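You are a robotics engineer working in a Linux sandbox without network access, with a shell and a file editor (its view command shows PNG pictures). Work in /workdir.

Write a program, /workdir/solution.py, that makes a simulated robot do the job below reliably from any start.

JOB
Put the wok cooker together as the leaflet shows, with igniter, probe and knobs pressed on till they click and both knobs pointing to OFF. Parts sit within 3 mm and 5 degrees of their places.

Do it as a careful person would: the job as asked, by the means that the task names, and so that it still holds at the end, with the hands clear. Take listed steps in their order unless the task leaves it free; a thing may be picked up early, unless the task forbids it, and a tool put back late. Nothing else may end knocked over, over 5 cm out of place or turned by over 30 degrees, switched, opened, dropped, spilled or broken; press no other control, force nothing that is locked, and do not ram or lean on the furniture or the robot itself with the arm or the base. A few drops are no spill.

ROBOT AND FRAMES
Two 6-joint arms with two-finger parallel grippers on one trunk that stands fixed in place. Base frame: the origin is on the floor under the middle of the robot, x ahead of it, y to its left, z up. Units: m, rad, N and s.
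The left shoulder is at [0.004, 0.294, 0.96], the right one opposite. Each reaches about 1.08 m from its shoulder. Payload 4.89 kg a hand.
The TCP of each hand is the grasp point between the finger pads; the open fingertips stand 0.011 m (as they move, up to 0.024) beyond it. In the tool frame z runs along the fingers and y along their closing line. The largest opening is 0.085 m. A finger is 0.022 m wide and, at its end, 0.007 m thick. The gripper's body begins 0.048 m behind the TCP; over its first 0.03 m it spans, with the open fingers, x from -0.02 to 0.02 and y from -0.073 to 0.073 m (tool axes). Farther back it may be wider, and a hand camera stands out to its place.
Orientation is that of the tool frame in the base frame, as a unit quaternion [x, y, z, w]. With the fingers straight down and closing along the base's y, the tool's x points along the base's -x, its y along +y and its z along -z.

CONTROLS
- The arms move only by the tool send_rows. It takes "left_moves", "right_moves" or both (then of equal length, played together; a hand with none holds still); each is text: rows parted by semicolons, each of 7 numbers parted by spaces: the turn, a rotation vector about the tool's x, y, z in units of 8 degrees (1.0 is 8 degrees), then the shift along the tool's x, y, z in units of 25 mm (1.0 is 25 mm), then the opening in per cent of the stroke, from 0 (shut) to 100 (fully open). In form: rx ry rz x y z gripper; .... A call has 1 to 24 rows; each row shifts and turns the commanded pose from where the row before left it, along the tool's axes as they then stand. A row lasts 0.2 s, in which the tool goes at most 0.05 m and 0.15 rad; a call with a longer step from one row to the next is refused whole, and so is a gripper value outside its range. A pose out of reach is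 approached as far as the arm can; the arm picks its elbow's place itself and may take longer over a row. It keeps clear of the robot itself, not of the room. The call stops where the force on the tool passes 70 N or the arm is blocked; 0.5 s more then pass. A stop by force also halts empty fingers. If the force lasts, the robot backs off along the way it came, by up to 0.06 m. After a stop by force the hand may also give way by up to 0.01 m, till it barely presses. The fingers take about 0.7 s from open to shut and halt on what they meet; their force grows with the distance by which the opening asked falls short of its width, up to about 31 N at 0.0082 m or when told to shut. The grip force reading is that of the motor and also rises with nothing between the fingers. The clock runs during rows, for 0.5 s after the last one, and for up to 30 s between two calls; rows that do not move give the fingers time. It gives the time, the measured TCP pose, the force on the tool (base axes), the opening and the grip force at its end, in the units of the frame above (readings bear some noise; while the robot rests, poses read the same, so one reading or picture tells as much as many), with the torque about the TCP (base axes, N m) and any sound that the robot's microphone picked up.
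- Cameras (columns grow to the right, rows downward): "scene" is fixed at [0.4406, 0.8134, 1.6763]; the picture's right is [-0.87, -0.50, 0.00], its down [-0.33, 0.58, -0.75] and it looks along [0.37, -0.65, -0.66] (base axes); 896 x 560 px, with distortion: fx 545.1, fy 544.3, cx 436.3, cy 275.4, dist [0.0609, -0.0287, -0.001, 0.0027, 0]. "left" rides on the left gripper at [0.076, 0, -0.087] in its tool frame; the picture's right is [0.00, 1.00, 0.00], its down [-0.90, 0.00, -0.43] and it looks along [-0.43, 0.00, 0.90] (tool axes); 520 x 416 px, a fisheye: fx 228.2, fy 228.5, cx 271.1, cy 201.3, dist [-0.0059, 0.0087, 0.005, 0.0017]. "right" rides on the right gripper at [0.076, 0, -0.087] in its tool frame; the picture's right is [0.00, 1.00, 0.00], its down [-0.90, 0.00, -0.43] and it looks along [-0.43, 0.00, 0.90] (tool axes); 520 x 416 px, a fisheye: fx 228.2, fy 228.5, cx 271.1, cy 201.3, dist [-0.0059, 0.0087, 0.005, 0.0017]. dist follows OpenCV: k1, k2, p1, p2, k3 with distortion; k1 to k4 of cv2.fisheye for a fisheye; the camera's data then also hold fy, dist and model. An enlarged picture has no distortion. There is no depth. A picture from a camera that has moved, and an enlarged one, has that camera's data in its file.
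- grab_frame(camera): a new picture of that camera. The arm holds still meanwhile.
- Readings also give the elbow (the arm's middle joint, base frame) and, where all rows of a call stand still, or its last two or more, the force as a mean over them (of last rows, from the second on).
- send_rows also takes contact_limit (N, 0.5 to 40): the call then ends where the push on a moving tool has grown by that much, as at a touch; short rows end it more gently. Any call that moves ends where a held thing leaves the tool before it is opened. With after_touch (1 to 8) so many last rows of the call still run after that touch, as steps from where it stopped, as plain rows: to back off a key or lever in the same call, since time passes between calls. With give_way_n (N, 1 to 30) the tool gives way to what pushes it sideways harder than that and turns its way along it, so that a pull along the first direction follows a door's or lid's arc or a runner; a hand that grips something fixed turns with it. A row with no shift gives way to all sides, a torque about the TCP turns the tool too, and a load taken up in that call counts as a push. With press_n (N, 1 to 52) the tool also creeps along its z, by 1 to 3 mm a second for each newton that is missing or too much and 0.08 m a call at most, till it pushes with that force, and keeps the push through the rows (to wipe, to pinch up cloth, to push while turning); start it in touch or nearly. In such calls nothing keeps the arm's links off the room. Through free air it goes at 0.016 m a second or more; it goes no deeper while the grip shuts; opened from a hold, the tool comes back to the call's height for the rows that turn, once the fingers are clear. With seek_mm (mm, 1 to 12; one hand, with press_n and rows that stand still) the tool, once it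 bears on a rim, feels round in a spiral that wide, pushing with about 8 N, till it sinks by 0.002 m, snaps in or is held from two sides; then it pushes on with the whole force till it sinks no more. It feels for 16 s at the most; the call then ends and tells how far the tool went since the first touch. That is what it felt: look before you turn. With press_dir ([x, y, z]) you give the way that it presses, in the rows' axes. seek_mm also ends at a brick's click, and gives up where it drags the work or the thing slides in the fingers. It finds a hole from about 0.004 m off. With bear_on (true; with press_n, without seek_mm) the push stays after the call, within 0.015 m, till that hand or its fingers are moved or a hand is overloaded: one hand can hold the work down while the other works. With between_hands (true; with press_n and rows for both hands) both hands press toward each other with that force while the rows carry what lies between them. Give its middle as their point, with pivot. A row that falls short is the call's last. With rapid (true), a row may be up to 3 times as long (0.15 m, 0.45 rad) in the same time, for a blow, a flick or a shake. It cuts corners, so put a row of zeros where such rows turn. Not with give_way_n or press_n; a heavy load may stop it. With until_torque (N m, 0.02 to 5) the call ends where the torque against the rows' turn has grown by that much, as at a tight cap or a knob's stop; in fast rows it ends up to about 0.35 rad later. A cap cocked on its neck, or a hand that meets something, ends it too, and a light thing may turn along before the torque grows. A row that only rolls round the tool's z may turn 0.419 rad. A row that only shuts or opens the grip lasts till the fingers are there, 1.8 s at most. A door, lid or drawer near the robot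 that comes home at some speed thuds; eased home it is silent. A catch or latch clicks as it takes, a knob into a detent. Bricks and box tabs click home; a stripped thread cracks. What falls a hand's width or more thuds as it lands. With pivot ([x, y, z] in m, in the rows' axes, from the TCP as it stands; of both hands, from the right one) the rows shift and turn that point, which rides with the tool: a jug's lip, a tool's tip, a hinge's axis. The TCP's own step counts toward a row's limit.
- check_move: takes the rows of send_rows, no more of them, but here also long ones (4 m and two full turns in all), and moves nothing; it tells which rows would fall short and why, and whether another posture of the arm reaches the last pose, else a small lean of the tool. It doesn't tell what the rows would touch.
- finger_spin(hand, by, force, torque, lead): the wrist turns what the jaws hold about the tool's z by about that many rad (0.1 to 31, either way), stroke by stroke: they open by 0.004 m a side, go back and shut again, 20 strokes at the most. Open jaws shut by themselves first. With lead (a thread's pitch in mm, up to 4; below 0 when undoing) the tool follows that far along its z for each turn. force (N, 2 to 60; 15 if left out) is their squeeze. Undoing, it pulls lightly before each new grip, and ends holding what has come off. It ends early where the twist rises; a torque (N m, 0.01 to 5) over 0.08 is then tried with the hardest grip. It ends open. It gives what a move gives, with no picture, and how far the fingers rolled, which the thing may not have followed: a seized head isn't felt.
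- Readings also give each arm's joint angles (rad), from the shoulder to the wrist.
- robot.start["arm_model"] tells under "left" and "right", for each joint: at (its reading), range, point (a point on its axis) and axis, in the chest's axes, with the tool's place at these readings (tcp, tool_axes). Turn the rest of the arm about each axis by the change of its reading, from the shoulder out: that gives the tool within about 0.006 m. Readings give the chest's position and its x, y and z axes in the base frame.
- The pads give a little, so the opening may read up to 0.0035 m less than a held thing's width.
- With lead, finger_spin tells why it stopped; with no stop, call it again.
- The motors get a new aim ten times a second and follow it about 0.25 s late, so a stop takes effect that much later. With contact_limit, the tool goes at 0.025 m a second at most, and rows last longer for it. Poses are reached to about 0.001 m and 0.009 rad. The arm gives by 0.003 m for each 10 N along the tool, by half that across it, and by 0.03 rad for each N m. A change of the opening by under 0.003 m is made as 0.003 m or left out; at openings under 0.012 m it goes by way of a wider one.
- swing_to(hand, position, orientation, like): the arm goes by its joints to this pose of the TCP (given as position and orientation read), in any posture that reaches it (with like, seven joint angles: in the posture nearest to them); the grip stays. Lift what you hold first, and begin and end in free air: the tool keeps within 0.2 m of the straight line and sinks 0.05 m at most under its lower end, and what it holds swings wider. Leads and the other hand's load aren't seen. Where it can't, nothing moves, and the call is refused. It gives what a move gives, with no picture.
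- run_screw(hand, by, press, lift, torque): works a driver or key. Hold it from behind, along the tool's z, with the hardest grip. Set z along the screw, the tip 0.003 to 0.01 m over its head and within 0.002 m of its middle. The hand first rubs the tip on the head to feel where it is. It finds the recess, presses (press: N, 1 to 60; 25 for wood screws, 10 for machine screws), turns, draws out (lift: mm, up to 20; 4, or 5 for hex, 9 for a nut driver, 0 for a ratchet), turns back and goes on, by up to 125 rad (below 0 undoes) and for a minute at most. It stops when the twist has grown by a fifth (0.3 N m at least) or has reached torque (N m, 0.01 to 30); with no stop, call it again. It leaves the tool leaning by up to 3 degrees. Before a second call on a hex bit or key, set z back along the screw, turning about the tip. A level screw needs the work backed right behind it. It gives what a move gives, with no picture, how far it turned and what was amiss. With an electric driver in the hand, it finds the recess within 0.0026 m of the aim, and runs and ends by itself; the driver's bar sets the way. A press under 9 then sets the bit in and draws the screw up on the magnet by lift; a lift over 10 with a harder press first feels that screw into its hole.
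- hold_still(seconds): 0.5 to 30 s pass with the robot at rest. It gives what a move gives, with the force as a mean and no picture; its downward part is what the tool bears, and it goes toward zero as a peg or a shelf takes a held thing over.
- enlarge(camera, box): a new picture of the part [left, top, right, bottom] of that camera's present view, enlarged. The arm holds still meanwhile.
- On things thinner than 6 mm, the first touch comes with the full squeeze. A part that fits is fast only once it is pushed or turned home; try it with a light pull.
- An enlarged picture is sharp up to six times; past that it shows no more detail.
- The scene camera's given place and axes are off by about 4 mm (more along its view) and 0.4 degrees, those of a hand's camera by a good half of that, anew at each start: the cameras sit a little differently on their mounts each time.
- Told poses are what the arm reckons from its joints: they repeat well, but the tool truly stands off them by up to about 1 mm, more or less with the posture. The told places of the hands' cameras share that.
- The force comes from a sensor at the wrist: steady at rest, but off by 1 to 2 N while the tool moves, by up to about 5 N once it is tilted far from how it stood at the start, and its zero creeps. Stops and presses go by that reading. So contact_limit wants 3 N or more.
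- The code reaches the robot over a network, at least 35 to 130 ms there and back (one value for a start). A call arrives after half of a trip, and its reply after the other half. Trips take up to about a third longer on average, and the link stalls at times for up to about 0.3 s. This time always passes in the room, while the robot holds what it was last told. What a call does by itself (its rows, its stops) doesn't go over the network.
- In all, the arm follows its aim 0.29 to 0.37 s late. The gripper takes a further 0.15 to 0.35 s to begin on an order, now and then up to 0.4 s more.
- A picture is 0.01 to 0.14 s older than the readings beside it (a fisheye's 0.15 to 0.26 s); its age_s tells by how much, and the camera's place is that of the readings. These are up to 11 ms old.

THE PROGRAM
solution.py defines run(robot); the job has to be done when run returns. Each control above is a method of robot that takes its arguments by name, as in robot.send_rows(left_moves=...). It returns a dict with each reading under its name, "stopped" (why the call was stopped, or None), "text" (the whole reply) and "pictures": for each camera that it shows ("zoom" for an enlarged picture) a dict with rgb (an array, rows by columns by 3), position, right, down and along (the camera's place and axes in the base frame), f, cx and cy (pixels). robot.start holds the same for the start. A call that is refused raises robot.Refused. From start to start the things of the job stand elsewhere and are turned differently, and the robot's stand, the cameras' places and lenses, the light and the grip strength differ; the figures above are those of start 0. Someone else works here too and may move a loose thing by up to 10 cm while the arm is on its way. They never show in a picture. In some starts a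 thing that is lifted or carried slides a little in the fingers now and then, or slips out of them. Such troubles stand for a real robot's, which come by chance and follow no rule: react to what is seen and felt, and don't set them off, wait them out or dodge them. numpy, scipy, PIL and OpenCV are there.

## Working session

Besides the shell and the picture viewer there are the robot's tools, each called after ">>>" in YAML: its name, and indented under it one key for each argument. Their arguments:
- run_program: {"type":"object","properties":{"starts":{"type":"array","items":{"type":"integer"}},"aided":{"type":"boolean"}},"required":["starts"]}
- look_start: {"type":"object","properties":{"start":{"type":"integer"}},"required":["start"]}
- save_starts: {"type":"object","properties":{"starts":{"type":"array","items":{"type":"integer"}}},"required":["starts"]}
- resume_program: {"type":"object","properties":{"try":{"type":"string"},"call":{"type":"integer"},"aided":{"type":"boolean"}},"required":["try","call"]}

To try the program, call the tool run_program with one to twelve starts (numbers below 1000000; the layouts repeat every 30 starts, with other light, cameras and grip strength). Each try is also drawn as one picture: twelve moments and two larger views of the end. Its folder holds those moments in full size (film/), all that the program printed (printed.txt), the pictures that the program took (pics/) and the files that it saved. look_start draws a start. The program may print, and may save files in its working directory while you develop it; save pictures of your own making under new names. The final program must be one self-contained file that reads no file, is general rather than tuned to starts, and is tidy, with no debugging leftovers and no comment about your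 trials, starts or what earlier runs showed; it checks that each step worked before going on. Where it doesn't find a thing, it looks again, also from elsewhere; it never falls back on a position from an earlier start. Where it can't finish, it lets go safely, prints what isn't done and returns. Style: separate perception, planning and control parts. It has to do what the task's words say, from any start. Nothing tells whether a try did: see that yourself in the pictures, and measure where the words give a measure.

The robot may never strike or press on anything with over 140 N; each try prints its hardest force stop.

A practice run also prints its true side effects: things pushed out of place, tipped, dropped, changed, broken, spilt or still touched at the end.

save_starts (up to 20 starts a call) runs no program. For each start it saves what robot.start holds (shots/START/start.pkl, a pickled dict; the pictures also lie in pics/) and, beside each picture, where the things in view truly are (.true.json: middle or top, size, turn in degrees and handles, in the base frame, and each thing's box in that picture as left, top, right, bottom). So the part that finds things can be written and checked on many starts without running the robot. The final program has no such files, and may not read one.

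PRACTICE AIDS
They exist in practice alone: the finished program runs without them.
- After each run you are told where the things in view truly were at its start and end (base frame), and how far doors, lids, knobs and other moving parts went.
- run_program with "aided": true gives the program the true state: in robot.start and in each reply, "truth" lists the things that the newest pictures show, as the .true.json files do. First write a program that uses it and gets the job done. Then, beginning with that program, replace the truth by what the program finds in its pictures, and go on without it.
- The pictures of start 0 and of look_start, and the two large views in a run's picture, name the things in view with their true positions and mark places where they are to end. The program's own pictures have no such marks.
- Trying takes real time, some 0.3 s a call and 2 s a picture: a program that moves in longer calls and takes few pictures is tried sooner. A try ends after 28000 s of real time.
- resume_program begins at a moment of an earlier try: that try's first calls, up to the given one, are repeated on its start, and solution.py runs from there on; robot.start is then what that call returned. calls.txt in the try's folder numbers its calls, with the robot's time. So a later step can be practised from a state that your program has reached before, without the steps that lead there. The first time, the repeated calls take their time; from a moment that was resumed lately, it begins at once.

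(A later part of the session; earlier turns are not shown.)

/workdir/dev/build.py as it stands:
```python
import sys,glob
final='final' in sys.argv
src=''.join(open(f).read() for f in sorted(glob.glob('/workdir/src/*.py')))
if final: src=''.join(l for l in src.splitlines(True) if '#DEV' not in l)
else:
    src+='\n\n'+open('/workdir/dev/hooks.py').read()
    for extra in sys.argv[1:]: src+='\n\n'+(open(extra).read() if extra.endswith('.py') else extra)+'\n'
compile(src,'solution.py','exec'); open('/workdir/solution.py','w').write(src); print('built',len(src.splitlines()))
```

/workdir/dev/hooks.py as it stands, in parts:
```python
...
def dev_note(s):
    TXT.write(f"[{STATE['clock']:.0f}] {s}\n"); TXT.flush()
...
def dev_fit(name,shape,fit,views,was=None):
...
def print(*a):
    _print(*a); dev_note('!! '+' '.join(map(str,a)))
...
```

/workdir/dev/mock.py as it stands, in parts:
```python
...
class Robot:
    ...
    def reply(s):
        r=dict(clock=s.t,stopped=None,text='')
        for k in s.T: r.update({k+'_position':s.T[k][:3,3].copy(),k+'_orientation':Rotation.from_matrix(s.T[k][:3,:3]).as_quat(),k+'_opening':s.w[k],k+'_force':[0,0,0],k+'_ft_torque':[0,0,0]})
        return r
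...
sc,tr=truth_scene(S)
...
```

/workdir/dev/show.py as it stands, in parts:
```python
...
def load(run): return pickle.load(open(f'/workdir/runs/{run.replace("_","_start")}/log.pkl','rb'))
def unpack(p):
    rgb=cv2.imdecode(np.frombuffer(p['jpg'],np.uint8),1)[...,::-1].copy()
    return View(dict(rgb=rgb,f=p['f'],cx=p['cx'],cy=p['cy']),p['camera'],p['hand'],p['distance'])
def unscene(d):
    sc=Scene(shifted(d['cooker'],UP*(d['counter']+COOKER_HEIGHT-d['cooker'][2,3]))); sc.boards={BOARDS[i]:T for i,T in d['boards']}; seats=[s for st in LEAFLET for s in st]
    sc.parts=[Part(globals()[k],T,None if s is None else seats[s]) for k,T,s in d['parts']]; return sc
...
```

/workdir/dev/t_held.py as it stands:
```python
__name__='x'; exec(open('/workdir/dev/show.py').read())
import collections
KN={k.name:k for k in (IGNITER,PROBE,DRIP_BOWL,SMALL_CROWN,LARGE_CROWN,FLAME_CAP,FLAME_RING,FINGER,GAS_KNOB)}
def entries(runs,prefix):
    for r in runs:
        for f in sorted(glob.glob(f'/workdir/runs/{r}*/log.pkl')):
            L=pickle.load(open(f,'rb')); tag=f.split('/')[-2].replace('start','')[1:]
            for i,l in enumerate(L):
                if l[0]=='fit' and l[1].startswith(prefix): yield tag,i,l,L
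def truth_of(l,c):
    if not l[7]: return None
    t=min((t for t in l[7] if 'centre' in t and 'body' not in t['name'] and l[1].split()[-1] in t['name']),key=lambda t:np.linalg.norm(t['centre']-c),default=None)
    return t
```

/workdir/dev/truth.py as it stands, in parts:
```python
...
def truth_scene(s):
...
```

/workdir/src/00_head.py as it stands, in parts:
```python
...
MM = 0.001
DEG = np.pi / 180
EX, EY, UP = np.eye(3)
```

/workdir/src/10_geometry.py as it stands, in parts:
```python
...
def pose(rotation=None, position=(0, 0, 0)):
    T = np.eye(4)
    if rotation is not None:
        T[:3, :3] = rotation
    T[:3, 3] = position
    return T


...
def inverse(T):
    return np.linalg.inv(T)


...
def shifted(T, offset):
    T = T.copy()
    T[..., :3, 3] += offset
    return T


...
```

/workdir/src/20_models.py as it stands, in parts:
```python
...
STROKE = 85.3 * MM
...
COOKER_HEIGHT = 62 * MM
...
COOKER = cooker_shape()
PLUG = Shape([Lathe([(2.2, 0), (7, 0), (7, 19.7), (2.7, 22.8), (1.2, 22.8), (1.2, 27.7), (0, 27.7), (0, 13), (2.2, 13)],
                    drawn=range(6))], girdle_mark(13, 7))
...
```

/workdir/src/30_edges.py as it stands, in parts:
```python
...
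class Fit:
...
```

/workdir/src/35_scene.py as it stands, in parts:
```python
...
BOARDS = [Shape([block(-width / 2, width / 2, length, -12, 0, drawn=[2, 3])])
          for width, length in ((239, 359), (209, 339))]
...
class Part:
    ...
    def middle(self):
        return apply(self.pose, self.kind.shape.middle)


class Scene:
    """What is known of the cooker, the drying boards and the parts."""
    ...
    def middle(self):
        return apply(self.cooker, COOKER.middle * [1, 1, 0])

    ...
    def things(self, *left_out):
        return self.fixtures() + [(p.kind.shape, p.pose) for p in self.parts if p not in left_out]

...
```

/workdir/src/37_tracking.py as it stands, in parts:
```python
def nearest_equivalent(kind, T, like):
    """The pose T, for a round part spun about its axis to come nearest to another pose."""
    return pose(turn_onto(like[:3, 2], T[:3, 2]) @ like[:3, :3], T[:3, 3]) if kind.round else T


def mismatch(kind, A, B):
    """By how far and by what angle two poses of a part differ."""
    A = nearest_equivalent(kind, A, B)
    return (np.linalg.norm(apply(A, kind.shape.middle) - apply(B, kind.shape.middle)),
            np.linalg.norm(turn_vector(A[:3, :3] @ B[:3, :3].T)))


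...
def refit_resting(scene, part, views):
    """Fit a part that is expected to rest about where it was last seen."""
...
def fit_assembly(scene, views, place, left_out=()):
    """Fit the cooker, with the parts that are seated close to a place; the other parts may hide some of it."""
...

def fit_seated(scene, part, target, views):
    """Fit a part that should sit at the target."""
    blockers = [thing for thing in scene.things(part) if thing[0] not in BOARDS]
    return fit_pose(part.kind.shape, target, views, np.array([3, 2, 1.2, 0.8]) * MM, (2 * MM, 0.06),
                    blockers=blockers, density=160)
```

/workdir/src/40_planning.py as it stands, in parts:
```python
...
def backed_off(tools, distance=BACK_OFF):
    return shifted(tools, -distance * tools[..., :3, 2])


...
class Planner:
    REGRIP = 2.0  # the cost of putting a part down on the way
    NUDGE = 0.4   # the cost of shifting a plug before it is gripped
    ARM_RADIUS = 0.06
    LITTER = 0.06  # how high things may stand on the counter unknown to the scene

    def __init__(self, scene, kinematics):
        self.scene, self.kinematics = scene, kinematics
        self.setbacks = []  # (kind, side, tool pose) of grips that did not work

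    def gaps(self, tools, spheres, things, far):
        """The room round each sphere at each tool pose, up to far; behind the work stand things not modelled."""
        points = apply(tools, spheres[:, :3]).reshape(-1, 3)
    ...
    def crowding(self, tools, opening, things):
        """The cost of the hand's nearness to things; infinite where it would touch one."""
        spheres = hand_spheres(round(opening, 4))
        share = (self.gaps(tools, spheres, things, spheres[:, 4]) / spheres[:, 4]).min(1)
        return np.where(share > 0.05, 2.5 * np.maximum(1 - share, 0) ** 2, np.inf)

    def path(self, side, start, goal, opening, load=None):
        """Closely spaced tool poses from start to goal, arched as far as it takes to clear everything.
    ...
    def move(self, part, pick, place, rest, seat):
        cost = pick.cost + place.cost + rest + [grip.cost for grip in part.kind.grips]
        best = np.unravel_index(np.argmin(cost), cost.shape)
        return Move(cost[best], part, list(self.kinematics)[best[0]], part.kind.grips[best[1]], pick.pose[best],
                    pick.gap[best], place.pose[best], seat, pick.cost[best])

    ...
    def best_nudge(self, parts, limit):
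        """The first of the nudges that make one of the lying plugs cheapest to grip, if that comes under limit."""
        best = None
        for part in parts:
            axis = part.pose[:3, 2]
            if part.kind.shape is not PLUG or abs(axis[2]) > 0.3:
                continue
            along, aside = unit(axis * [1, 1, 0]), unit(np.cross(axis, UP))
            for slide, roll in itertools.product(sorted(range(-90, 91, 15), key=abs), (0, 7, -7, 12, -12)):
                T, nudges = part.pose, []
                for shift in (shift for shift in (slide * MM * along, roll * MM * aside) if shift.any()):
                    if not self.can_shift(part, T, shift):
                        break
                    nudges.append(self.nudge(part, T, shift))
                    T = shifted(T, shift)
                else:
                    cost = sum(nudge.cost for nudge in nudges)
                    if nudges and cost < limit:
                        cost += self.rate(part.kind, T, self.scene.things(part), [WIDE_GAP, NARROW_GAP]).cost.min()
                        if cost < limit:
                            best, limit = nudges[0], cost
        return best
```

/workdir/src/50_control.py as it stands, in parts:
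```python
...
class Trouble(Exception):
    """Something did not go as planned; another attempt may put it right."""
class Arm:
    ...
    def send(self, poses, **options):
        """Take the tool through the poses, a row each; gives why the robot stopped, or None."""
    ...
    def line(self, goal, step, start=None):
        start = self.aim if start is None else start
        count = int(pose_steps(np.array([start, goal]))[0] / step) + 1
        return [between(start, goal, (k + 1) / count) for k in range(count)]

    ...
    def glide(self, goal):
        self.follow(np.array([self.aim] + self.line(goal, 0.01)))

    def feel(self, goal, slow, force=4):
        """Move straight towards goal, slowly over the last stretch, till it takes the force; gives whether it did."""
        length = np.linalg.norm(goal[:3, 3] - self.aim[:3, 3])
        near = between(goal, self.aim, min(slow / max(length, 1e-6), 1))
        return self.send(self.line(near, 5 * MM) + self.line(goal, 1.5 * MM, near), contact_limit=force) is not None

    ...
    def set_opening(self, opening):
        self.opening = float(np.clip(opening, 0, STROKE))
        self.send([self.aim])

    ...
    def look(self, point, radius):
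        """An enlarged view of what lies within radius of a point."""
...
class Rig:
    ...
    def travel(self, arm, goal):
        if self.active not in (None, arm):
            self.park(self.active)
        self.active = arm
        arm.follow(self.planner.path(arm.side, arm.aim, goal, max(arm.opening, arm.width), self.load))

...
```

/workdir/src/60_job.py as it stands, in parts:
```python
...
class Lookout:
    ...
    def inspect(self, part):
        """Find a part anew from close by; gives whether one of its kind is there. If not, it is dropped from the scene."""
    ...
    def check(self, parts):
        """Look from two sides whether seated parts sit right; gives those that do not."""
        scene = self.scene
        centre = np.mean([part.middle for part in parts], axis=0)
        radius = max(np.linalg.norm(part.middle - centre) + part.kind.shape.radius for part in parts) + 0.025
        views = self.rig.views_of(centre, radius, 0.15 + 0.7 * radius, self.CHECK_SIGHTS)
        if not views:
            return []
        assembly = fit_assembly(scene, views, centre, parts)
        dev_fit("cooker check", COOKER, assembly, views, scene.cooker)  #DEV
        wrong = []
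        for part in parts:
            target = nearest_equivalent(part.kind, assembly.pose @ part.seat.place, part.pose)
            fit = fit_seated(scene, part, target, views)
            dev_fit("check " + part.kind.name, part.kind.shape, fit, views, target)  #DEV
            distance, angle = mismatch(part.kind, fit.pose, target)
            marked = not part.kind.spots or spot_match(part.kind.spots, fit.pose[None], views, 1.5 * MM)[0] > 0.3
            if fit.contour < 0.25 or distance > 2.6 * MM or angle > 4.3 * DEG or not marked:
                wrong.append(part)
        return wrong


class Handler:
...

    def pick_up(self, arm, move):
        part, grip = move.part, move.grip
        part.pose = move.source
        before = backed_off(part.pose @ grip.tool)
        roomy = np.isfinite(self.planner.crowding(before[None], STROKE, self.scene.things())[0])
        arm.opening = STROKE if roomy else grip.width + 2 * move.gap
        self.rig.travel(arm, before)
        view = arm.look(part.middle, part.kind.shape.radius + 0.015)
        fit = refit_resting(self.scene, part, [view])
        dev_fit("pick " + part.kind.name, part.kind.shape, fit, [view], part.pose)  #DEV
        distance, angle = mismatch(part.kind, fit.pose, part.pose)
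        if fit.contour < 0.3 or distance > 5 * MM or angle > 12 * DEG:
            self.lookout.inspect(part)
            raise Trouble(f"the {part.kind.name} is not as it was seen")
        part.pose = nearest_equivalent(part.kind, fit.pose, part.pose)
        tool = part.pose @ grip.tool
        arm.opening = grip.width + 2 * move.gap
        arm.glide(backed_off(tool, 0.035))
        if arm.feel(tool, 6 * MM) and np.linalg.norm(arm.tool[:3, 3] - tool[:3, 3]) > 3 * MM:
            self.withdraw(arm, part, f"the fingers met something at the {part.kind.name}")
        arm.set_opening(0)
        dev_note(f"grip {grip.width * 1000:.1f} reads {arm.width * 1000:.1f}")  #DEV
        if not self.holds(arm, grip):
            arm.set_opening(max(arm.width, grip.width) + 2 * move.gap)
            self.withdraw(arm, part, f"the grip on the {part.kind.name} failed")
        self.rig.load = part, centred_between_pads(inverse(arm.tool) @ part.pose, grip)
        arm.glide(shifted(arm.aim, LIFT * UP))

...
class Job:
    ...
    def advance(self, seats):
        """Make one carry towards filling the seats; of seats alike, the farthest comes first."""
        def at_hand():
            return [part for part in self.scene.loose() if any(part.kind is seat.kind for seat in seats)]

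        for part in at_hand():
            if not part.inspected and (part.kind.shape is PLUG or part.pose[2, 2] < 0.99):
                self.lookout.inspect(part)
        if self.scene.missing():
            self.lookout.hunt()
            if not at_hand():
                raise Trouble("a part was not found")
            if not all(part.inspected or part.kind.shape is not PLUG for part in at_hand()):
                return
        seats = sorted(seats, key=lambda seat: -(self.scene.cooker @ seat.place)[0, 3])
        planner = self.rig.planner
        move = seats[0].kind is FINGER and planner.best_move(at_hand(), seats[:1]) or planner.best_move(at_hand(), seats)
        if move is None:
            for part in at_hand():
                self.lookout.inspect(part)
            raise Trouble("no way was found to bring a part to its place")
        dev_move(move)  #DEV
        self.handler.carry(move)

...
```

View /tmp/m.png

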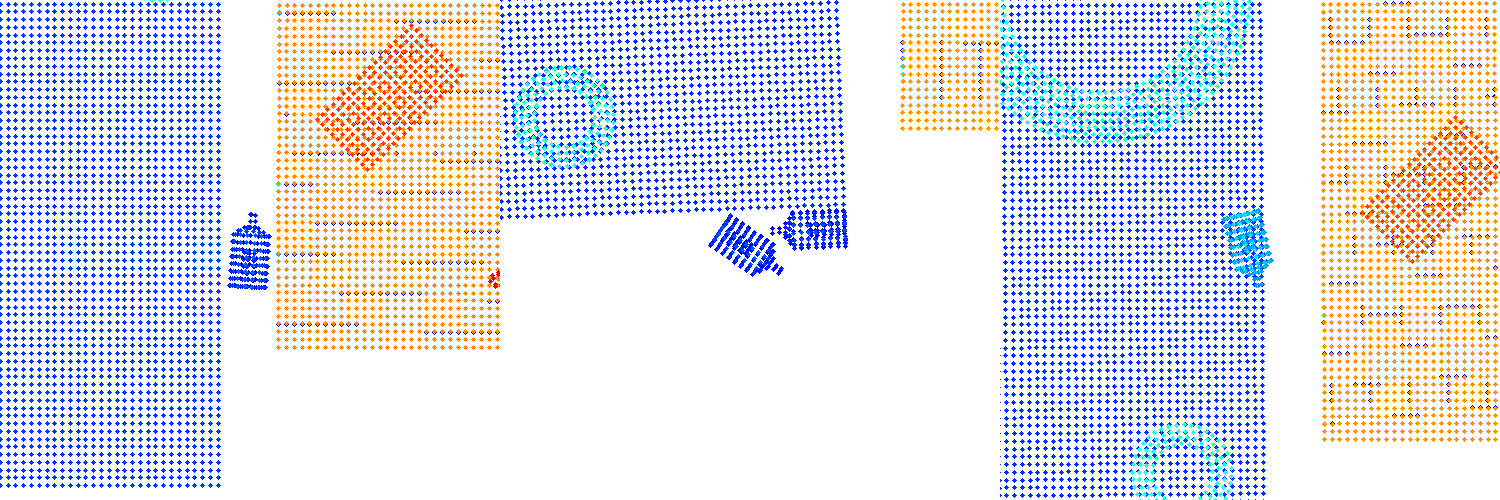

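```bash
cd /workdir && python3 - <<'E'
p='src/60_job.py'; s=open(p).read()
old=s[s.index("    def pick_up(self, arm, move):"):s.index("        arm.opening = grip.width + 2 * move.gap\n        arm.glide(backed_off(tool, 0.035))")]
new='''    def close_in(self, arm, part, tool, opening):
        """Bring the hand before a part and sight it; gives the tool pose, put right for where the part is seen."""
        roomy = np.isfinite(self.planner.crowding(backed_off(tool)[None], STROKE, self.scene.things())[0])
        arm.opening = STROKE if roomy else opening
        self.rig.travel(arm, backed_off(tool))
        view = arm.look(part.middle, part.kind.shape.radius + 0.015)
        fit = refit_resting(self.scene, part, [view])
        dev_fit("pick " + part.kind.name, part.kind.shape, fit, [view], part.pose)  #DEV
        distance, angle = mismatch(part.kind, fit.pose, part.pose)
        if fit.contour < 0.3 or distance > 5 * MM or angle > 12 * DEG:
            self.lookout.inspect(part)
            raise Trouble(f"the {part.kind.name} is not as it was seen")
        expected, part.pose = part.pose, nearest_equivalent(part.kind, fit.pose, part.pose)
        return part.pose @ inverse(expected) @ tool

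    def nudge(self, nudge):
        arm, part = self.rig.arms[nudge.side], nudge.part
        tool = self.close_in(arm, part, nudge.tool, 0)
        arm.set_opening(0)
        arm.glide(shifted(tool, 8 * MM * UP))
        if arm.feel(shifted(tool, -4 * MM * UP), 12 * MM, 5):
            dev_note(f"touch off {((arm.tool - tool)[:3, 3] * 1000).round(1)}")  #DEV
            arm.send(arm.line(shifted(arm.aim, nudge.stroke), 2.5 * MM), contact_limit=12)
            part.pose = shifted(part.pose, nudge.shift)
        arm.glide(backed_off(shifted(arm.aim, 3 * MM * UP)))
        dev_note(f"expected {part.middle.round(3)}")  #DEV
        self.lookout.inspect(part)

    def pick_up(self, arm, move):
        part, grip = move.part, move.grip
        part.pose = move.source
        tool = self.close_in(arm, part, part.pose @ grip.tool, grip.width + 2 * move.gap)
'''
s=s.replace(old,new)
s=s.replace('''        if move is None:
            for part in at_hand():
''','''        nudge = planner.best_nudge(at_hand(), move.pick_cost if move else np.inf)
        if nudge:
            dev_note(f"== nudge {nudge.part.kind.name} {nudge.side} {nudge.part.middle.round(3)} {(nudge.shift * 1000).round()} cost {nudge.cost:.1f}")  #DEV
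            self.handler.nudge(nudge)
            return
        if move is None:
            for part in at_hand():
''')
open(p,'w').write(s)
p='src/40_planning.py'; s=open(p).read()
s=s.replace('''            if part.kind.shape is not PLUG or abs(axis[2]) > 0.3:''','''            if part.kind.shape is not PLUG or abs(axis[2]) > 0.3 or limit < self.TIGHT and not best:''')
s=s.replace("    ARM_RADIUS = 0.06\n","    TIGHT = 1.5   # the cost of a grip from which on that is worth a thought\n    ARM_RADIUS = 0.06\n")
open(p,'w').write(s)
E
python3 dev/build.py; cat dev/mock.py | head -50; python3 dev/mock.py 6 | tail -5; grep -c . /tmp/log.txt; grep nudge /tmp/log.txt | head -3
```

```text
built 2314
"""smoke test of the job code with a kinematic robot and blank pictures replaced by survey pictures"""
import os; os.chdir('/tmp')
exec(open('/workdir/solution.py').read())
import pickle
st=pickle.load(open('/workdir/shots/0/start.pkl','rb'))
class Robot:
    class Refused(Exception): pass
    start=st
    def __init__(s):
        s.T={k:pose(Rotation.from_quat(st[k+'_orientation']).as_matrix(),st[k+'_position']) for k in('left','right')}; s.w={'left':STROKE,'right':STROKE}; s.t=0
        s.m={k:inverse(s.T[k])@camera_pose(st['pictures'][k]) for k in s.T}
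    def reply(s):
        r=dict(clock=s.t,stopped=None,text='')
        for k in s.T: r.update({k+'_position':s.T[k][:3,3].copy(),k+'_orientation':Rotation.from_matrix(s.T[k][:3,:3]).as_quat(),k+'_opening':s.w[k],k+'_force':[0,0,0],k+'_ft_torque':[0,0,0]})
        return r
    def send_rows(s,left_moves=None,right_moves=None,**kw):
        k='left' if left_moves else 'right'; rows=(left_moves or right_moves).split(';'); assert len(rows)<=24
        for r in rows:
            v=np.array(r.split(),float); assert np.linalg.norm(v[:3])*8*DEG<=.15 and np.linalg.norm(v[3:6])<=2 and 0<=v[6]<=100,v
            s.T[k]=s.T[k]@pose(turn(v[:3]*8*DEG),v[3:6]*.025); s.w[k]=v[6]*STROKE/100 or STATE.get('w',0); s.t+=.2
        s.t+=.6; r=s.reply(); r['heard']='snap' if kw.get('contact_limit',0)>20 else ''; return r
    def hold_still(s,seconds): s.t+=seconds+.6; return s.reply()
    def enlarge(s,camera,box):
        C=s.T[camera]@s.m[camera]; f=228*520/(box[2]-box[0]); assert box[2]>box[0] and box[3]>box[1],box
        return dict(pictures=dict(zoom=dict(rgb=np.random.randint(90,110,(520,520,3),np.uint8),f=f,cx=260-((box[0]+box[2])/2-271)*f/228,cy=260-((box[1]+box[3])/2-201)*f/228,position=C[:3,3],right=C[:3,0],down=C[:3,1],along=C[:3,2])))
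import glob,json,sys
exec(open('/workdir/dev/truth.py').read())
S=int(sys.argv[1]) if len(sys.argv)>1 else 1
sc,tr=truth_scene(S)
calibrate_mount=lambda p,m:m
find_cooker=lambda v,h:Fit(sc.cooker,1,1,1)
_fp=fit_pose
def fit_pose(shape,T,*a,**k):
    if np.random.rand()<.05: _fp(shape,T,*a,**k)
    return Fit(k.get('prior',T) if k.get('prior') is not None else T,.9,.9,50)
find_board=lambda scene,views,low,high:(BOARDS[int(low[1]<sc.middle[1])],Fit(sc.boards[BOARDS[int(low[1]<sc.middle[1])]],1,1,1))
def _find(self,wanted,*a,**k):
    if self.hints: self.scene.parts.append(self.hints[0]); return [self.hints[0]]
    out=[]; wanted=list(wanted)
    for p in sc.parts:
        if p.kind in wanted and not any(p is q for q in self.scene.parts) and np.all(p.middle[:2]>self.low[:2]) and np.all(p.middle[:2]<self.high[:2]):
            wanted.remove(p.kind); p.merit=1.5; out.append(p); self.scene.parts.append(p)
    return out
Search.find=_find
_dm=dev_move
def dev_move(m): STATE['w']=m.grip.width; _dm(m)
spot_match=lambda *a:[1]
run(Robot())
    find_board=lambda scene,views,low,high:(BOARDS[int(low[1]<sc.middle[1])],Fit(sc.boards[BOARDS[int(low[1]<sc.middle[1])]],1,1,1))
                                                                                 ~~~~~~~~~^^^^^^^^^^^^^^^^^^^^^^^^^^^^^^^^^^
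KeyError: <__main__.Shape object at 0x7faecb48c050>

clock 40 real 0 cpu 1
24
```

```bash
cd /workdir && cat src/30_edges.py; cat dev/t_ck.py
```

```text
# ======================================================================================
# Perception: pictures and edge fitting
# ======================================================================================

def camera_pose(picture):
    axes = np.column_stack([picture["right"], picture["down"], picture["along"]])
    return pose(Rotation.from_matrix(axes).as_matrix(), picture["position"])


class View:
    """An undistorted picture with its camera's pose and the things that hide part of it."""

    def __init__(self, picture, camera, hand=None, distance=0.2):
        self.rgb = picture["rgb"]
        self.f, self.centre = picture["f"], np.array([picture["cx"], picture["cy"]], float)
        self.size = np.array(self.rgb.shape[1::-1])
        self.camera = camera
        self.hand = hand  # (tool pose, opening) of the gripper in the picture
        self.distance = distance  # to what is looked at
        self.maps = {}

    @property
    def eye(self):
        return self.camera[:3, 3]

    @cached_property
    def smooth(self):
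        return cv2.GaussianBlur(self.rgb.astype(np.float32), (0, 0), 0.7)

    @cached_property
    def level(self):
        """The picture's usual brightness."""
        return np.percentile(self.smooth.max(2), 60)

    def surroundings(self, image, operation, width):
        """The image with all that is narrower than width (m) closed or opened away."""
        size = int(np.clip(width * self.f / self.distance, 5, 301)) | 1
        return cv2.morphologyEx(cv2.medianBlur(image, 3), operation, np.ones((size, size), np.uint8))

    def likeness(self, colour, slack=0.0):
        """How much each pixel, or the best one within slack (m) of it, has the colour."""
        if (colour, slack) not in self.maps:
            size = int(2 * slack * self.f / self.distance) | 1
            self.maps[colour, slack] = (cv2.dilate(self.likeness(colour), np.ones((size, size), np.uint8)) * self.clear
                                        if slack else colour(self).astype(np.float32))
        return self.maps[colour, slack]

    def cells(self, points):
        """Rows and columns of the pixels nearest to the points."""
        index = np.clip(self.project(points)[0] + 0.5, 0, self.size - 1).astype(np.intp)
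        return index[..., 1], index[..., 0]

    def edge_field(self, blur):
        """Edge strength as a complex number whose angle is twice that of the gradient; blur is in metres."""
        if blur not in self.maps:
            image = np.log(self.smooth + 20)
            doubled = np.mean((cv2.Sobel(image, -1, 1, 0) + 1j * cv2.Sobel(image, -1, 0, 1)) ** 2, 2)
            doubled *= self.clear / (np.abs(doubled) + 0.15)
            sigma = max(blur * self.f / self.distance, 0.8)
            field = cv2.GaussianBlur(np.dstack([doubled.real, doubled.imag]).astype(np.float32), (0, 0), sigma)
            self.maps[blur] = field.view(np.complex64)[..., 0] * np.float32(np.hypot(1, sigma / 1.5))
        return self.maps[blur]

    def project(self, points):
        p = (points - self.eye) @ self.camera[:3, :3]
        depth = np.maximum(p[..., 2], 1e-3)
        return p[..., :2] * (self.f / depth)[..., None] + self.centre, depth

    @cached_property
    def clear(self):
        """1 where the gripper does not stand in the picture."""
        mask = np.ones(self.rgb.shape[:2], np.uint8)
        if self.hand is not None:
            tool, opening = self.hand
            for corners in finger_corners(opening):
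                pixels = np.clip(self.project(apply(tool, corners))[0], -4000, 4000)
                cv2.fillConvexPoly(mask, cv2.convexHull(np.int32(pixels.round())), 0)
        mask[[0, -1]], mask[:, [0, -1]] = 0, 0
        return cv2.erode(mask, np.ones((5, 5), np.uint8))

    def shows(self, pixels):
        index = np.clip(pixels + 0.5, 0, self.size - 1).astype(np.intp)
        return self.clear[index[..., 1], index[..., 0]] > 0

    @staticmethod
    def sample(image, pixels):
        """Bilinear samples of an image at pixels of any leading shape."""
        rows = np.float32(pixels.reshape(len(pixels), -1, 2))
        values = cv2.remap(image, rows, None, cv2.INTER_LINEAR, borderMode=cv2.BORDER_REPLICATE)
        return values.reshape(pixels.shape[:-1] + image.shape[2:])


@dataclass
class Traces:
    """A model's edge samples in one view, each with the likeliest picture edges across it."""
    index: np.ndarray      # which of the model's samples
    points: np.ndarray     # base frame
    normals: np.ndarray    # in the picture, pointing off the model
    gain: np.ndarray       # pixels along the normal per metre of movement of the point
    scale: np.ndarray      # pixels per metre
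    contour: np.ndarray
    offsets: np.ndarray    # pixels from the sample to each candidate edge
    strengths: np.ndarray  # 0 to 1


def visible_edges(shape, T, view, step, blockers=()):
    """The model's edge samples that the view shows: index, points, tangents, outward directions, contour flags."""
    eye = apply(inverse(T), view.eye)
    points, tangents, outward, facing, contour = shape.edges(eye, step)
    index = np.flatnonzero(facing & view.shows(view.project(apply(T, points))[0]))
    starts = points[index] + outward[index] * 0.5 * MM + unit(eye - points[index]) * 0.5 * MM
    index = index[~shape.blocks(starts, eye)]
    for other, place in blockers:
        starts = apply(inverse(place) @ T, points[index] + unit(eye - points[index]) * 2.5 * MM)
        index = index[~other.blocks(starts, apply(inverse(place), view.eye))]
    R = T[:3, :3].T
    return index, apply(T, points[index]), tangents[index] @ R, outward[index] @ R, contour[index]


def trace_edges(shape, T, view, step, reach, blockers=(), colour=None):
    """Look for picture edges within reach (m) across the model's edges; a contour must leave the colour."""
    index, points, tangents, outward, contour = visible_edges(shape, T, view, step, blockers)
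    if len(index) < 4:
        return None
    pixels, depth = view.project(points)
    along = unit(view.project(points + tangents * 1e-4)[0] - pixels)
    normals = along[:, ::-1] * [1, -1]
    normals *= np.where(np.sum(normals * (view.project(points + outward * 1e-4)[0] - pixels), 1) < 0, -1, 1)[:, None]
    scale = view.f / depth
    in_camera = np.column_stack([normals, -np.sum(normals * (pixels - view.centre), 1) / view.f])
    gain = in_camera @ view.camera[:3, :3].T * scale[:, None]

    span = int(np.clip(reach * np.median(scale), 3, 60)) + 3
    across = np.arange(-span, span + 1)
    length = np.linspace(-1, 1, 5) * np.clip(0.4 * step * np.median(scale), 1.5, 4)
    grid = (pixels[:, None, None] + across[:, None, None] * normals[:, None, None]
            + length[:, None] * along[:, None, None])
    profile = view.sample(view.smooth, grid).mean(2)
    slope = np.linalg.norm(profile[:, 2:] - profile[:, :-2], axis=2)
    level = ndimage.uniform_filter1d(profile.mean(2), 5, axis=1)[:, 2:-2]
    before, here, after = slope[:, :-2], slope[:, 1:-1], slope[:, 2:]
    contrast = here / (level + 25)
    strength = np.where((here >= before) & (here > after), contrast ** 2 / (contrast ** 2 + 0.13 ** 2), 0)
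    strength *= view.shows(grid[:, 2:-2, 2])
    if colour is not None:
        likeness = view.sample(view.likeness(colour), grid).mean(2)
        drop = likeness[:, :-4] - likeness[:, 4:]
        strength *= np.where(contour[:, None], np.clip(0.35 + 2 * drop, 0.1, 1), 0.6)
    place = across[2:-2] + 0.5 * (before - after) / np.minimum(before - 2 * here + after, -1e-6)
    best = np.argsort(-strength * np.exp(-0.5 * (across[2:-2] / span) ** 2), axis=1)[:, :4]
    return Traces(index, points, normals, gain, scale, contour,
                  np.clip(np.take_along_axis(place, best, 1), -span, span), np.take_along_axis(strength, best, 1))


def solve_traces(jacobian, offsets, strengths, widths, information, prior_offset):
    """Robust least squares for the parameter step that brings the samples onto picture edges."""
    step = np.zeros(jacobian.shape[1])
    for width in widths:
        residual = offsets - (jacobian @ step)[:, None]
        weight = strengths * np.exp(-0.5 * (residual / width[:, None]) ** 2)
        weight /= weight.sum(1, keepdims=True) + 0.15
        weight /= (3 * width[:, None]) ** 2
        normal = (jacobian.T * weight.sum(1)) @ jacobian + information
        step = np.linalg.solve(normal, jacobian.T @ np.sum(weight * offsets, 1) + information @ prior_offset)
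    return step


@dataclass
class Fit:
    pose: np.ndarray
    support: float   # share of the visible model edges that lie on picture edges
    contour: float   # the same for its contour alone
    count: int

    @property
    def quality(self):
        return self.support + self.contour


def fit_pose(shape, T, views, reaches, spread, prior=None, axes=np.eye(3), about=None, blockers=(), colour=None,
             density=90):
    """Refine a pose so that the shape's edges lie on the pictures' edges.

    reaches are the search widths of the rounds. spread gives the standard deviations (m, rad) of the prior pose,
    each one number or three along the axes, at the point about (the shape's middle if left out). Each view may
    slide a little, as arm poses are not exact.
    """
    prior, about = T if prior is None else prior, shape.middle if about is None else about
    step = round(float(np.clip(2 * np.pi * shape.radius / density, 1.2 * MM, 8 * MM)), 4)
    deviations = np.concatenate([np.broadcast_to(s, 3) for s in spread])
    slide_deviation = 0.45 * MM if len(views) > 1 else 1e-7
    information = np.diag(np.concatenate([deviations, np.full(2 * len(views), slide_deviation)]) ** -2.0)
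    slides = np.zeros(2 * len(views))
    result = Fit(T, 0.0, 0.0, 0)
    for reach in reaches:
        middle = apply(T, about)
        rows = []
        for k, view in enumerate(views):
            traces = trace_edges(shape, T, view, step, reach, blockers, colour)
            if traces is not None:
                jacobian = np.zeros((len(traces.index), len(information)))
                jacobian[:, :3] = traces.gain @ axes
                jacobian[:, 3:6] = np.cross(traces.points - middle, traces.gain) @ axes
                jacobian[:, 6 + 2 * k:8 + 2 * k] = traces.normals * traces.scale[:, None]
                rows.append((jacobian, traces.offsets - (jacobian[:, 6:] @ slides)[:, None], traces.strengths,
                             traces.scale, traces.contour))
        if not rows:
            return Fit(T, 0.0, 0.0, 0)
        jacobian, offsets, strengths, scale, contour = (np.concatenate(column) for column in zip(*rows))
        widths = [np.maximum(reach * scale * share, 0.6) for share in (0.6, 0.6, 0.45, 0.35, 0.25, 0.2, 0.15, 0.15)]
        to_prior = np.concatenate([(apply(prior, about) - middle) @ axes,
                                   turn_vector(prior[:3, :3] @ T[:3, :3].T) @ axes, -slides])
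        change = solve_traces(jacobian, offsets, strengths, widths, information, to_prior)
        T = shifted(turned_about(T, turn(axes @ change[3:6]), middle), axes @ change[:3])
        slides += change[6:]
        miss = (offsets - (jacobian @ change)[:, None]) / np.maximum(0.3 * MM * scale, 0.8)[:, None]
        agreement = np.max(strengths * np.exp(-0.5 * miss ** 2), axis=1)
        result = Fit(T, agreement.mean(), agreement[contour].mean() if contour.any() else 0.0, len(agreement))
    return result


def calibrate_mount(picture, told_mount):
    """The camera's true pose on its hand, from a picture of the open fingers; None if they cannot be made out."""
    sights, view = open_hand_sights(), View(picture, told_mount)

    def fit_from(T, reaches):
        return fit_pose(sights, T, [view], np.array(reaches) * MM, (4 * MM, 0.005), np.eye(4), density=240)

    rough = [fit_from(pose(None, np.array(offset) * MM), (4, 2.5, 1.2))
             for offset in itertools.product((-4, 0, 4), (-2.5, 2.5), (-4, 0, 4))]
    best = fit_from(max(rough, key=lambda fit: fit.support).pose, (1, 0.7, 0.5))
    return inverse(best.pose) @ told_mount if best.support > 0.6 else None


exec(open('/workdir/dev/t_held.py').read()); exec(open('/workdir/dev/truth.py').read())
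def err(T,b):
    c=apply(T,np.array([-16.8*MM,0,0])); return np.append((c[:2]-b['centre'][:2])*1000,[(T[2,3]-.962)*1000,(np.degrees(np.arctan2(T[1,0],T[0,0]))-b['yaw']-90+180)%360-180]).round(1)
for tag,i,l,L in entries(['008'],'cooker'):
    b=[t for t in l[7] if 'body' in t['name']][0]; vs=[unpack(p) for p in l[5]]
    f=fit_pose(COOKER,l[3],vs,np.array([6,3,2,1])*MM,(0.02,(0.002,0.002,0.1)),density=200); print(tag,'survey',err(f.pose,b),round(f.support,2))
    for j,m in enumerate(L):
        if m[0]=='fit' and m[1]=='assembly' and j%3==0:
            sc=unscene(m[6]); sc.cooker=f.pose; h=L[j-1]; a=fit_assembly(sc,unpack(m[5][0]),[(globals()[h[2]],h[3])]); print('   ',h[1][5:],err(a.pose,b),f'{a.support:.2f} n{a.count}')
```

```bash
cd /workdir && python3 - <<'E'
p='dev/mock.py'; s=open(p).read()
s=s.replace("sc,tr=truth_scene(S)\n","""sc,tr=truth_scene(S)
if os.path.exists(f'/workdir/dev/scenes/{S}.pkl'):
    d=pickle.load(open(f'/workdir/dev/scenes/{S}.pkl','rb')); sc=Scene(shifted(d['cooker'],UP*(d['counter']+COOKER_HEIGHT-d['cooker'][2,3]))); sc.boards={BOARDS[i]:T for i,T in d['boards']}; sc.parts=[Part(globals()[k],T) for k,T,s in d['parts']]
""")
s=s.replace("s.m[k]={k:inverse","s.m[k]={k:inverse").replace("r=s.reply(); r['heard']=","r=s.reply(); r['stopped']='changed by as much' if kw.get('contact_limit')==5 else None; r['heard']=")
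open(p,'w').write(s)
E
python3 dev/mock.py 6 | tail -5; grep == /tmp/log.txt
```

```text
The cooker is assembled.
clock 520 real 10 cpu 11
[53] == nudge flame probe left [0.607 0.369 0.907] [-10.   7.   0.] cost 0.5
[71] == flame probe right cost 1.1 tilt 45/45 gap 7 grip 14
[103] == nudge igniter left [0.614 0.343 0.907] [  1. -30.  -0.] cost 0.5
[126] == igniter left cost 1.0 tilt 45/45 gap 7 grip 15
[158] == drip bowl left cost 0.2 tilt 12/12 gap 7 grip 3
[182] == grey crown left cost 0.0 tilt 0/0 gap 7 grip 1
[200] == brass crown left cost 0.0 tilt 0/0 gap 7 grip 1
[232] == flame ring left cost 0.0 tilt 0/0 gap 7 grip 1
[250] == flame cap left cost 0.6 tilt 27/12 gap 7 grip 2
[288] == support finger left cost 0.7 tilt 25/25 gap 7 grip 16
[318] == support finger >> left cost 2.5 tilt 0/0 gap 7 grip 12
[341] == support finger left cost 0.5 tilt 12/12 gap 7 grip 14
[360] == support finger left cost 0.9 tilt 38/37 gap 7 grip 6
[385] == support finger >> right cost 8.0 tilt 1/4 gap 3 grip 52
[414] == support finger left cost 1.8 tilt 44/51 gap 7 grip 40
[446] == knob right cost 0.4 tilt 0/0 gap 7 grip 0
[474] == knob left cost 0.5 tilt 3/0 gap 7 grip 0
```

```bash
cd /workdir && python3 - <<'E'
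p='src/37_tracking.py'; s=open(p).read()
s=s.replace('''def fit_seated(scene''','''def registered(scene, view, place, left_out):
    """The view with its camera moved so that the cooker shows in it just where the scene has it."""
    moved = copy.copy(view)
    moved.clear = view.clear
    moved.camera = scene.cooker @ inverse(fit_assembly(scene, [view], place, left_out).pose) @ view.camera
    return moved


def fit_seated(scene''')
open(p,'w').write(s)
E
cat > dev/t_ck.py <<'E'
exec(open('/workdir/dev/t_held.py').read())
for tag,i,l,L in entries(sys.argv[1:],'cooker check'):
    sc=unscene(l[6]); vs=[unpack(p) for p in l[5]]; j=i+1; parts=[]
    while j<len(L) and L[j][0]=='fit' and L[j][1].startswith('check'):
        parts.append(min((p for p in sc.parts if p.seat and p.kind.name==L[j][1][6:]),key=lambda p:np.linalg.norm(p.pose[:3,3]-L[j][4][:3,3]))); j+=1
    centre=np.mean([p.middle for p in parts],0); rv=[registered(sc,v,centre,parts) for v in vs]; out=[]
    for p,m in zip(parts,L[i+1:]):
        t=nearest_equivalent(p.kind,sc.cooker@p.seat.place,p.pose); f=fit_seated(sc,p,t,rv); d,a=mismatch(p.kind,f.pose,t); d0,a0=mismatch(p.kind,m[3],m[4])
        out.append(f"{p.kind.name[-5:]} {d0*1000:.1f}/{np.degrees(a0):.1f}>{d*1000:.1f}/{np.degrees(a):.1f} c{f.contour:.2f}")
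    print(tag,i,' | '.join(out))
E
python3 dev/t_ck.py 009
```

```text
09_1 54 niter 1.1/0.1>0.4/0.3 c0.80 | probe 0.8/0.4>0.3/0.4 c0.74
09_1 72  bowl 0.6/0.7>1.0/0.5 c0.52
09_1 106 crown 1.1/0.4>1.4/0.2 c0.69 | crown 0.9/0.8>1.2/0.8 c0.68
09_1 137 e cap 1.3/0.6>1.4/0.8 c0.69 |  ring 1.6/0.1>1.7/0.2 c0.59
09_1 200 inger 1.2/0.8>1.3/0.7 c0.61 | inger 0.8/0.9>1.2/0.9 c0.59 | inger 0.5/0.8>0.4/0.7 c0.59 | inger 0.9/0.3>0.5/0.3 c0.65
09_1 240 knob 0.4/0.9>0.6/0.9 c0.59 | knob 0.9/1.4>0.8/1.3 c0.60
09_1 245 inger 1.2/0.6>1.2/0.5 c0.62 | inger 1.5/0.9>1.1/0.6 c0.65 | inger 1.1/0.5>1.0/0.5 c0.64 | inger 0.8/0.2>0.6/0.2 c0.70
09_19 75 probe 1.7/0.6>0.9/0.8 c0.74 | niter 1.2/0.3>0.3/0.3 c0.77
09_19 94  bowl 0.7/0.1>0.9/0.2 c0.55
09_19 124 crown 2.0/0.6>0.9/0.7 c0.74 | crown 1.6/0.1>1.1/0.2 c0.71
09_19 155 e cap 1.9/0.2>1.3/0.6 c0.72 |  ring 1.6/1.1>0.8/0.1 c0.58
09_19 254 inger 2.3/0.6>0.9/0.6 c0.75 | inger 2.4/1.0>1.4/0.7 c0.67 | inger 1.6/0.5>1.5/0.4 c0.68 | inger 1.1/1.2>0.7/1.0 c0.59
09_19 290 knob 1.0/1.0>1.1/1.1 c0.63 | knob 0.9/0.9>1.0/0.9 c0.63
09_19 295 inger 1.1/0.5>0.7/0.4 c0.74 | inger 1.1/0.5>0.9/0.4 c0.78 | inger 1.2/0.1>1.0/0.3 c0.70 | inger 1.4/0.4>0.7/0.3 c0.60
```

```bash
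cd /workdir && python3 - <<'E'
p='src/60_job.py'; s=open(p).read()
s=s.replace('''        assembly = fit_assembly(scene, views, centre, parts)
        dev_fit("cooker check", COOKER, assembly, views, scene.cooker)  #DEV
        wrong = []
''','''        dev_fit("cooker check", COOKER, Fit(scene.cooker, 0, 0, 0), views, scene.cooker)  #DEV
        views, wrong = [registered(scene, view, centre, parts) for view in views], []
''').replace("assembly.pose @ part.seat.place, part.pose)\n            fit = fit_seated","scene.cooker @ part.seat.place, part.pose)\n            fit = fit_seated")
open(p,'w').write(s)
E
python3 dev/build.py; python3 dev/mock.py 13 | tail -2; cat dev/lg.py
```

```text
built 2321
The cooker is assembled.
clock 513 real 6 cpu 7
import sys,re
"""lg.py run_start [from to [regex]] : compact log"""
f=open(f'/workdir/runs/{sys.argv[1].replace("_","_start")}/log.txt').read().splitlines()
a,b=(float(sys.argv[2]),float(sys.argv[3])) if len(sys.argv)>3 else (0,1e9)
pat=sys.argv[4] if len(sys.argv)>4 else ''
out=[]
for l in f:
    m=re.match(r'\[(\d+)\]',l)
    if m and not a<=int(m.group(1))<=b: continue
    l=re.sub(r'\[ +','[',re.sub(r'  +',' ',l)); l=re.sub(r'(\d)\.( |\])',r'\1\2',l); l=re.sub(r'-0( |\])',r'0\1',l).replace(' ]',']').replace("{'heard': ",'{')
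    for w in ('support ','flame ','drip ',' crown'): l=l.replace(w,'')
    if not re.search(pat,l): continue
    if re.match(r'\[\d+\] ([lr] n\d|off|grip)',l) and out and not pat: out[-1]+=' ;'+re.sub(r'^\[\d+\]( [lr] n\d+)?| miss \S+','',l).rstrip()
    else: out.append(l[:200])
print('\n'.join(out))
```

>>> run_program:
  starts: [6,13,14,27]
  aided: true

```text
start 6: the program ran to its end; ended at 413 s after 226 calls; force stops 0; side effects: none; picture: runs/010_start6/film.png
truly, at the start (base frame, m): wok cooker body middle [0.815, 0.185, 0.945], turned -90.0 degrees; drip bowl middle [0.756, 0.599, 0.92], turned -88.0 degrees; large grey crown middle [0.804, 0.43, 0.922], turned 108.0 degrees; small brass crown middle [0.657, 0.44, 0.923], turned -54.0 degrees; black flame ring middle [0.708, -0.045, 0.918], turned -93.0 degrees; black flame cap middle [0.588, -0.061, 0.913], turned -62.0 degrees; wok support finger middle [0.86, -0.31, 0.91], turned -110.0 degrees; wok support finger middle [0.73, -0.255, 0.944], turned 79.0 degrees; wok support finger middle [0.678, -0.238, 0.944], turned -90.0 degrees; wok support finger middle [0.632, -0.209, 0.944], turned 80.0 degrees; white igniter middle [0.614, 0.345, 0.907], turned -177.0 degrees; copper flame probe middle [0.606, 0.367, 0.907], turned -35.0 degrees; black gas knob middle [0.794, -0.206, 0.924], turned -65.0 degrees; black gas knob middle [0.711, -0.158, 0.924], turned 165.0 degrees; small drying board middle [0.705, -0.135, 0.906], turned -90.0 degrees
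truly, at the end (base frame, m): wok cooker body middle [0.815, 0.185, 0.945], turned -90.0 degrees; drip bowl middle [0.756, 0.599, 0.92], turned -88.0 degrees; large grey crown middle [0.804, 0.43, 0.922], turned 108.0 degrees; small brass crown middle [0.657, 0.44, 0.923], turned -54.0 degrees; black flame ring middle [0.708, -0.045, 0.918], turned -93.0 degrees; black flame cap middle [0.588, -0.061, 0.913], turned -62.0 degrees; wok support finger middle [0.86, -0.31, 0.91], turned -110.0 degrees; wok support finger middle [0.73, -0.255, 0.944], turned 79.0 degrees; wok support finger middle [0.678, -0.238, 0.944], turned -90.0 degrees; wok support finger middle [0.632, -0.209, 0.944], turned 80.0 degrees; white igniter middle [0.589, 0.337, 0.907], turned 11.0 degrees; copper flame probe middle [0.831, 0.157, 0.993], turned -152.0 degrees; black gas knob middle [0.794, -0.206, 0.924], turned -65.0 degrees; black gas knob middle [0.711, -0.158, 0.924], turned 165.0 degrees
truly, parts that move: left pan cupboard door turns from 0 (shut) to 94 (open) degrees: 0 at the start, 0 to 0 on the way, 0 at the end
Trouble: the fingers met something at the igniter.
Trouble: the fingers met something at the igniter.
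Not done: igniter, drip bowl, brass crown, grey crown, flame cap, flame ring, support finger, support finger, support finger, support finger, knob, knob.
clock 413 real 746 cpu 49

start 13: the program ran to its end; ended at 665 s after 334 calls; force stops 0; side effects: none; picture: runs/010_start13/film.png
truly, at the start (base frame, m): wok cooker body middle [0.715, 0.085, 0.945], turned -90.0 degrees; drip bowl middle [0.679, 0.495, 0.92], turned -89.0 degrees; large grey crown middle [0.729, 0.308, 0.922], turned 128.0 degrees; small brass crown middle [0.529, 0.471, 0.919], turned 51.0 degrees; black flame ring middle [0.641, -0.137, 0.918], turned -90.0 degrees; black flame cap middle [0.527, -0.223, 0.92], turned 115.0 degrees; wok support finger middle [0.689, -0.383, 0.944], turned -91.0 degrees; wok support finger middle [0.609, -0.465, 0.909], turned 18.0 degrees; wok support finger middle [0.616, -0.249, 0.944], turned 168.0 degrees; wok support finger middle [0.776, -0.275, 0.912], turned 102.0 degrees; white igniter middle [0.578, 0.243, 0.919], turned 143.0 degrees; copper flame probe middle [0.608, 0.249, 0.919], turned 95.0 degrees; black gas knob middle [0.513, -0.297, 0.924], turned 111.0 degrees; black gas knob middle [0.616, -0.339, 0.924], turned 110.0 degrees; small drying board middle [0.605, -0.235, 0.906], turned -90.0 degrees
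truly, at the end (base frame, m): wok cooker body middle [0.715, 0.085, 0.945], turned -90.0 degrees; drip bowl middle [0.731, 0.084, 0.97], turned -126.0 degrees; large grey crown middle [0.731, 0.084, 0.984], turned 110.0 degrees; small brass crown middle [0.731, 0.084, 0.99], turned -15.0 degrees; black flame ring middle [0.73, 0.083, 0.994], turned -90.0 degrees; black flame cap middle [0.731, 0.085, 1.002], turned -171.0 degrees; wok support finger middle [0.797, 0.152, 0.994], turned 45.0 degrees; wok support finger middle [0.664, 0.019, 0.994], turned -135.0 degrees; wok support finger middle [0.797, 0.019, 0.994], turned -45.0 degrees; wok support finger middle [0.664, 0.151, 0.994], turned 135.0 degrees; white igniter middle [0.731, 0.113, 0.993], turned 127.0 degrees; copper flame probe middle [0.731, 0.056, 0.993], turned -26.0 degrees; black gas knob middle [0.579, 0.125, 0.974], turned -90.0 degrees; black gas knob middle [0.579, 0.045, 0.974], turned -90.0 degrees; large drying board middle [0.659, 0.411, 0.906], turned -89.0 degrees; small drying board middle [0.605, -0.235, 0.906], turned -90.0 degrees
truly, parts that move: left pan cupboard door turns from 0 (shut) to 94 (open) degrees: 0 at the start, 0 to 0 on the way, 0 at the end; top drawer unit drawer slides from 0 (shut) to 475 (open) mm: 0 at the start, 0 to 0 on the way, 0 at the end
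Trouble: the flame probe is not as it was seen.
Trouble: the left arm stopped on its way: stopped in row 4 (left hand): the held thing left the tool; the commanded pose is now the measured one.
The cooker is assembled.
clock 665 real 1377 cpu 33

start 14: the program ran to its end; ended at 590 s after 295 calls; force stops 0; side effects: none; picture: runs/010_start14/film.png
truly, at the start (base frame, m): wok cooker body middle [0.765, 0.135, 0.945], turned -90.0 degrees; drip bowl middle [0.74, 0.559, 0.92], turned -22.0 degrees; large grey crown middle [0.775, 0.344, 0.922], turned 101.0 degrees; small brass crown middle [0.589, 0.314, 0.923], turned 95.0 degrees; black flame ring middle [0.691, -0.087, 0.918], turned -90.0 degrees; black flame cap middle [0.554, -0.115, 0.92], turned -76.0 degrees; wok support finger middle [0.76, -0.299, 0.944], turned 138.0 degrees; wok support finger middle [0.682, -0.288, 0.944], turned -90.0 degrees; wok support finger middle [0.803, -0.242, 0.911], turned 47.0 degrees; wok support finger middle [0.621, -0.326, 0.944], turned 133.0 degrees; white igniter middle [0.605, 0.592, 0.919], turned -21.0 degrees; copper flame probe middle [0.676, 0.287, 0.919], turned 106.0 degrees; black gas knob middle [0.637, -0.2, 0.924], turned -174.0 degrees; black gas knob middle [0.539, -0.038, 0.92], turned 30.0 degrees; small drying board middle [0.655, -0.185, 0.906], turned -90.0 degrees
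truly, at the end (base frame, m): wok cooker body middle [0.765, 0.135, 0.945], turned -90.0 degrees; drip bowl middle [0.78, 0.134, 0.97], turned -60.0 degrees; large grey crown middle [0.78, 0.135, 0.984], turned 52.0 degrees; small brass crown middle [0.78, 0.135, 0.99], turned 46.0 degrees; black flame ring middle [0.78, 0.134, 0.994], turned -102.0 degrees; black flame cap middle [0.78, 0.135, 1.002], turned 1.0 degrees; wok support finger middle [0.714, 0.201, 0.994], turned 135.0 degrees; wok support finger middle [0.847, 0.201, 0.994], turned 45.0 degrees; wok support finger middle [0.715, 0.068, 0.994], turned -135.0 degrees; wok support finger middle [0.848, 0.069, 0.994], turned -45.0 degrees; white igniter middle [0.781, 0.163, 0.993], turned -167.0 degrees; copper flame probe middle [0.781, 0.106, 0.994], turned 2.0 degrees; black gas knob middle [0.629, 0.175, 0.974], turned -90.0 degrees; black gas knob middle [0.629, 0.095, 0.974], turned -90.0 degrees; large drying board middle [0.67, 0.462, 0.906], turned -90.0 degrees
truly, parts that move: right pan cupboard door turns from 0 (shut) to 94 (open) degrees: 0 at the start, 0 to 0 on the way, 0 at the end; top drawer unit drawer slides from 0 (shut) to 475 (open) mm: 0 at the start, 0 to 0 on the way, 0 at the end
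The cooker is assembled.
clock 590 real 1192 cpu 31

start 27: the program ran to its end; ended at 518 s after 262 calls; force stops 0; side effects: none; picture: runs/010_start27/film.png
truly, at the start (base frame, m): wok cooker body middle [0.692, 0.088, 0.945], turned 91.0 degrees; drip bowl middle [0.754, 0.495, 0.92], turned -15.0 degrees; large grey crown middle [0.739, 0.319, 0.922], turned -4.0 degrees; small brass crown middle [0.601, 0.359, 0.923], turned -21.0 degrees; black flame ring middle [0.691, -0.137, 0.918], turned -90.0 degrees; black flame cap middle [0.567, -0.254, 0.92], turned 28.0 degrees; wok support finger middle [0.81, -0.275, 0.91], turned 87.0 degrees; wok support finger middle [0.694, -0.36, 0.944], turned 83.0 degrees; wok support finger middle [0.63, -0.341, 0.944], turned 119.0 degrees; wok support finger middle [0.574, -0.338, 0.944], turned -90.0 degrees; white igniter middle [0.581, 0.536, 0.919], turned 24.0 degrees; copper flame probe middle [0.606, 0.474, 0.919], turned 138.0 degrees; black gas knob middle [0.578, -0.092, 0.924], turned -90.0 degrees; black gas knob middle [0.54, -0.183, 0.92], turned 15.0 degrees; small drying board middle [0.655, -0.235, 0.906], turned -90.0 degrees
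truly, at the end (base frame, m): wok cooker body middle [0.692, 0.088, 0.945], turned 91.0 degrees; drip bowl middle [0.677, 0.086, 0.97], turned -44.0 degrees; large grey crown middle [0.675, 0.087, 0.984], turned -47.0 degrees; small brass crown middle [0.677, 0.087, 0.99], turned -80.0 degrees; black flame ring middle [0.675, 0.087, 0.994], turned -62.0 degrees; black flame cap middle [0.677, 0.087, 1.002], turned 17.0 degrees; wok support finger middle [0.61, 0.153, 0.994], turned 136.0 degrees; wok support finger middle [0.741, 0.154, 0.994], turned 46.0 degrees; wok support finger middle [0.744, 0.022, 0.994], turned -45.0 degrees; wok support finger middle [0.61, 0.02, 0.994], turned -134.0 degrees; white igniter middle [0.676, 0.059, 0.993], turned -131.0 degrees; copper flame probe middle [0.676, 0.116, 0.993], turned 30.0 degrees; black gas knob middle [0.828, 0.049, 0.974], turned 90.0 degrees; black gas knob middle [0.828, 0.129, 0.974], turned 90.0 degrees; large drying board middle [0.659, 0.413, 0.906], turned -91.0 degrees
truly, parts that move: top drawer unit drawer slides from 0 (shut) to 475 (open) mm: 0 at the start, 0 to 0 on the way, 0 at the end; right pan cupboard door turns from 0 (shut) to 94 (open) degrees: 0 at the start, 0 to 0 on the way, 0 at the end
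Trouble: the fingers met something at the flame probe.
The cooker is assembled.
clock 518 real 1112 cpu 23
```

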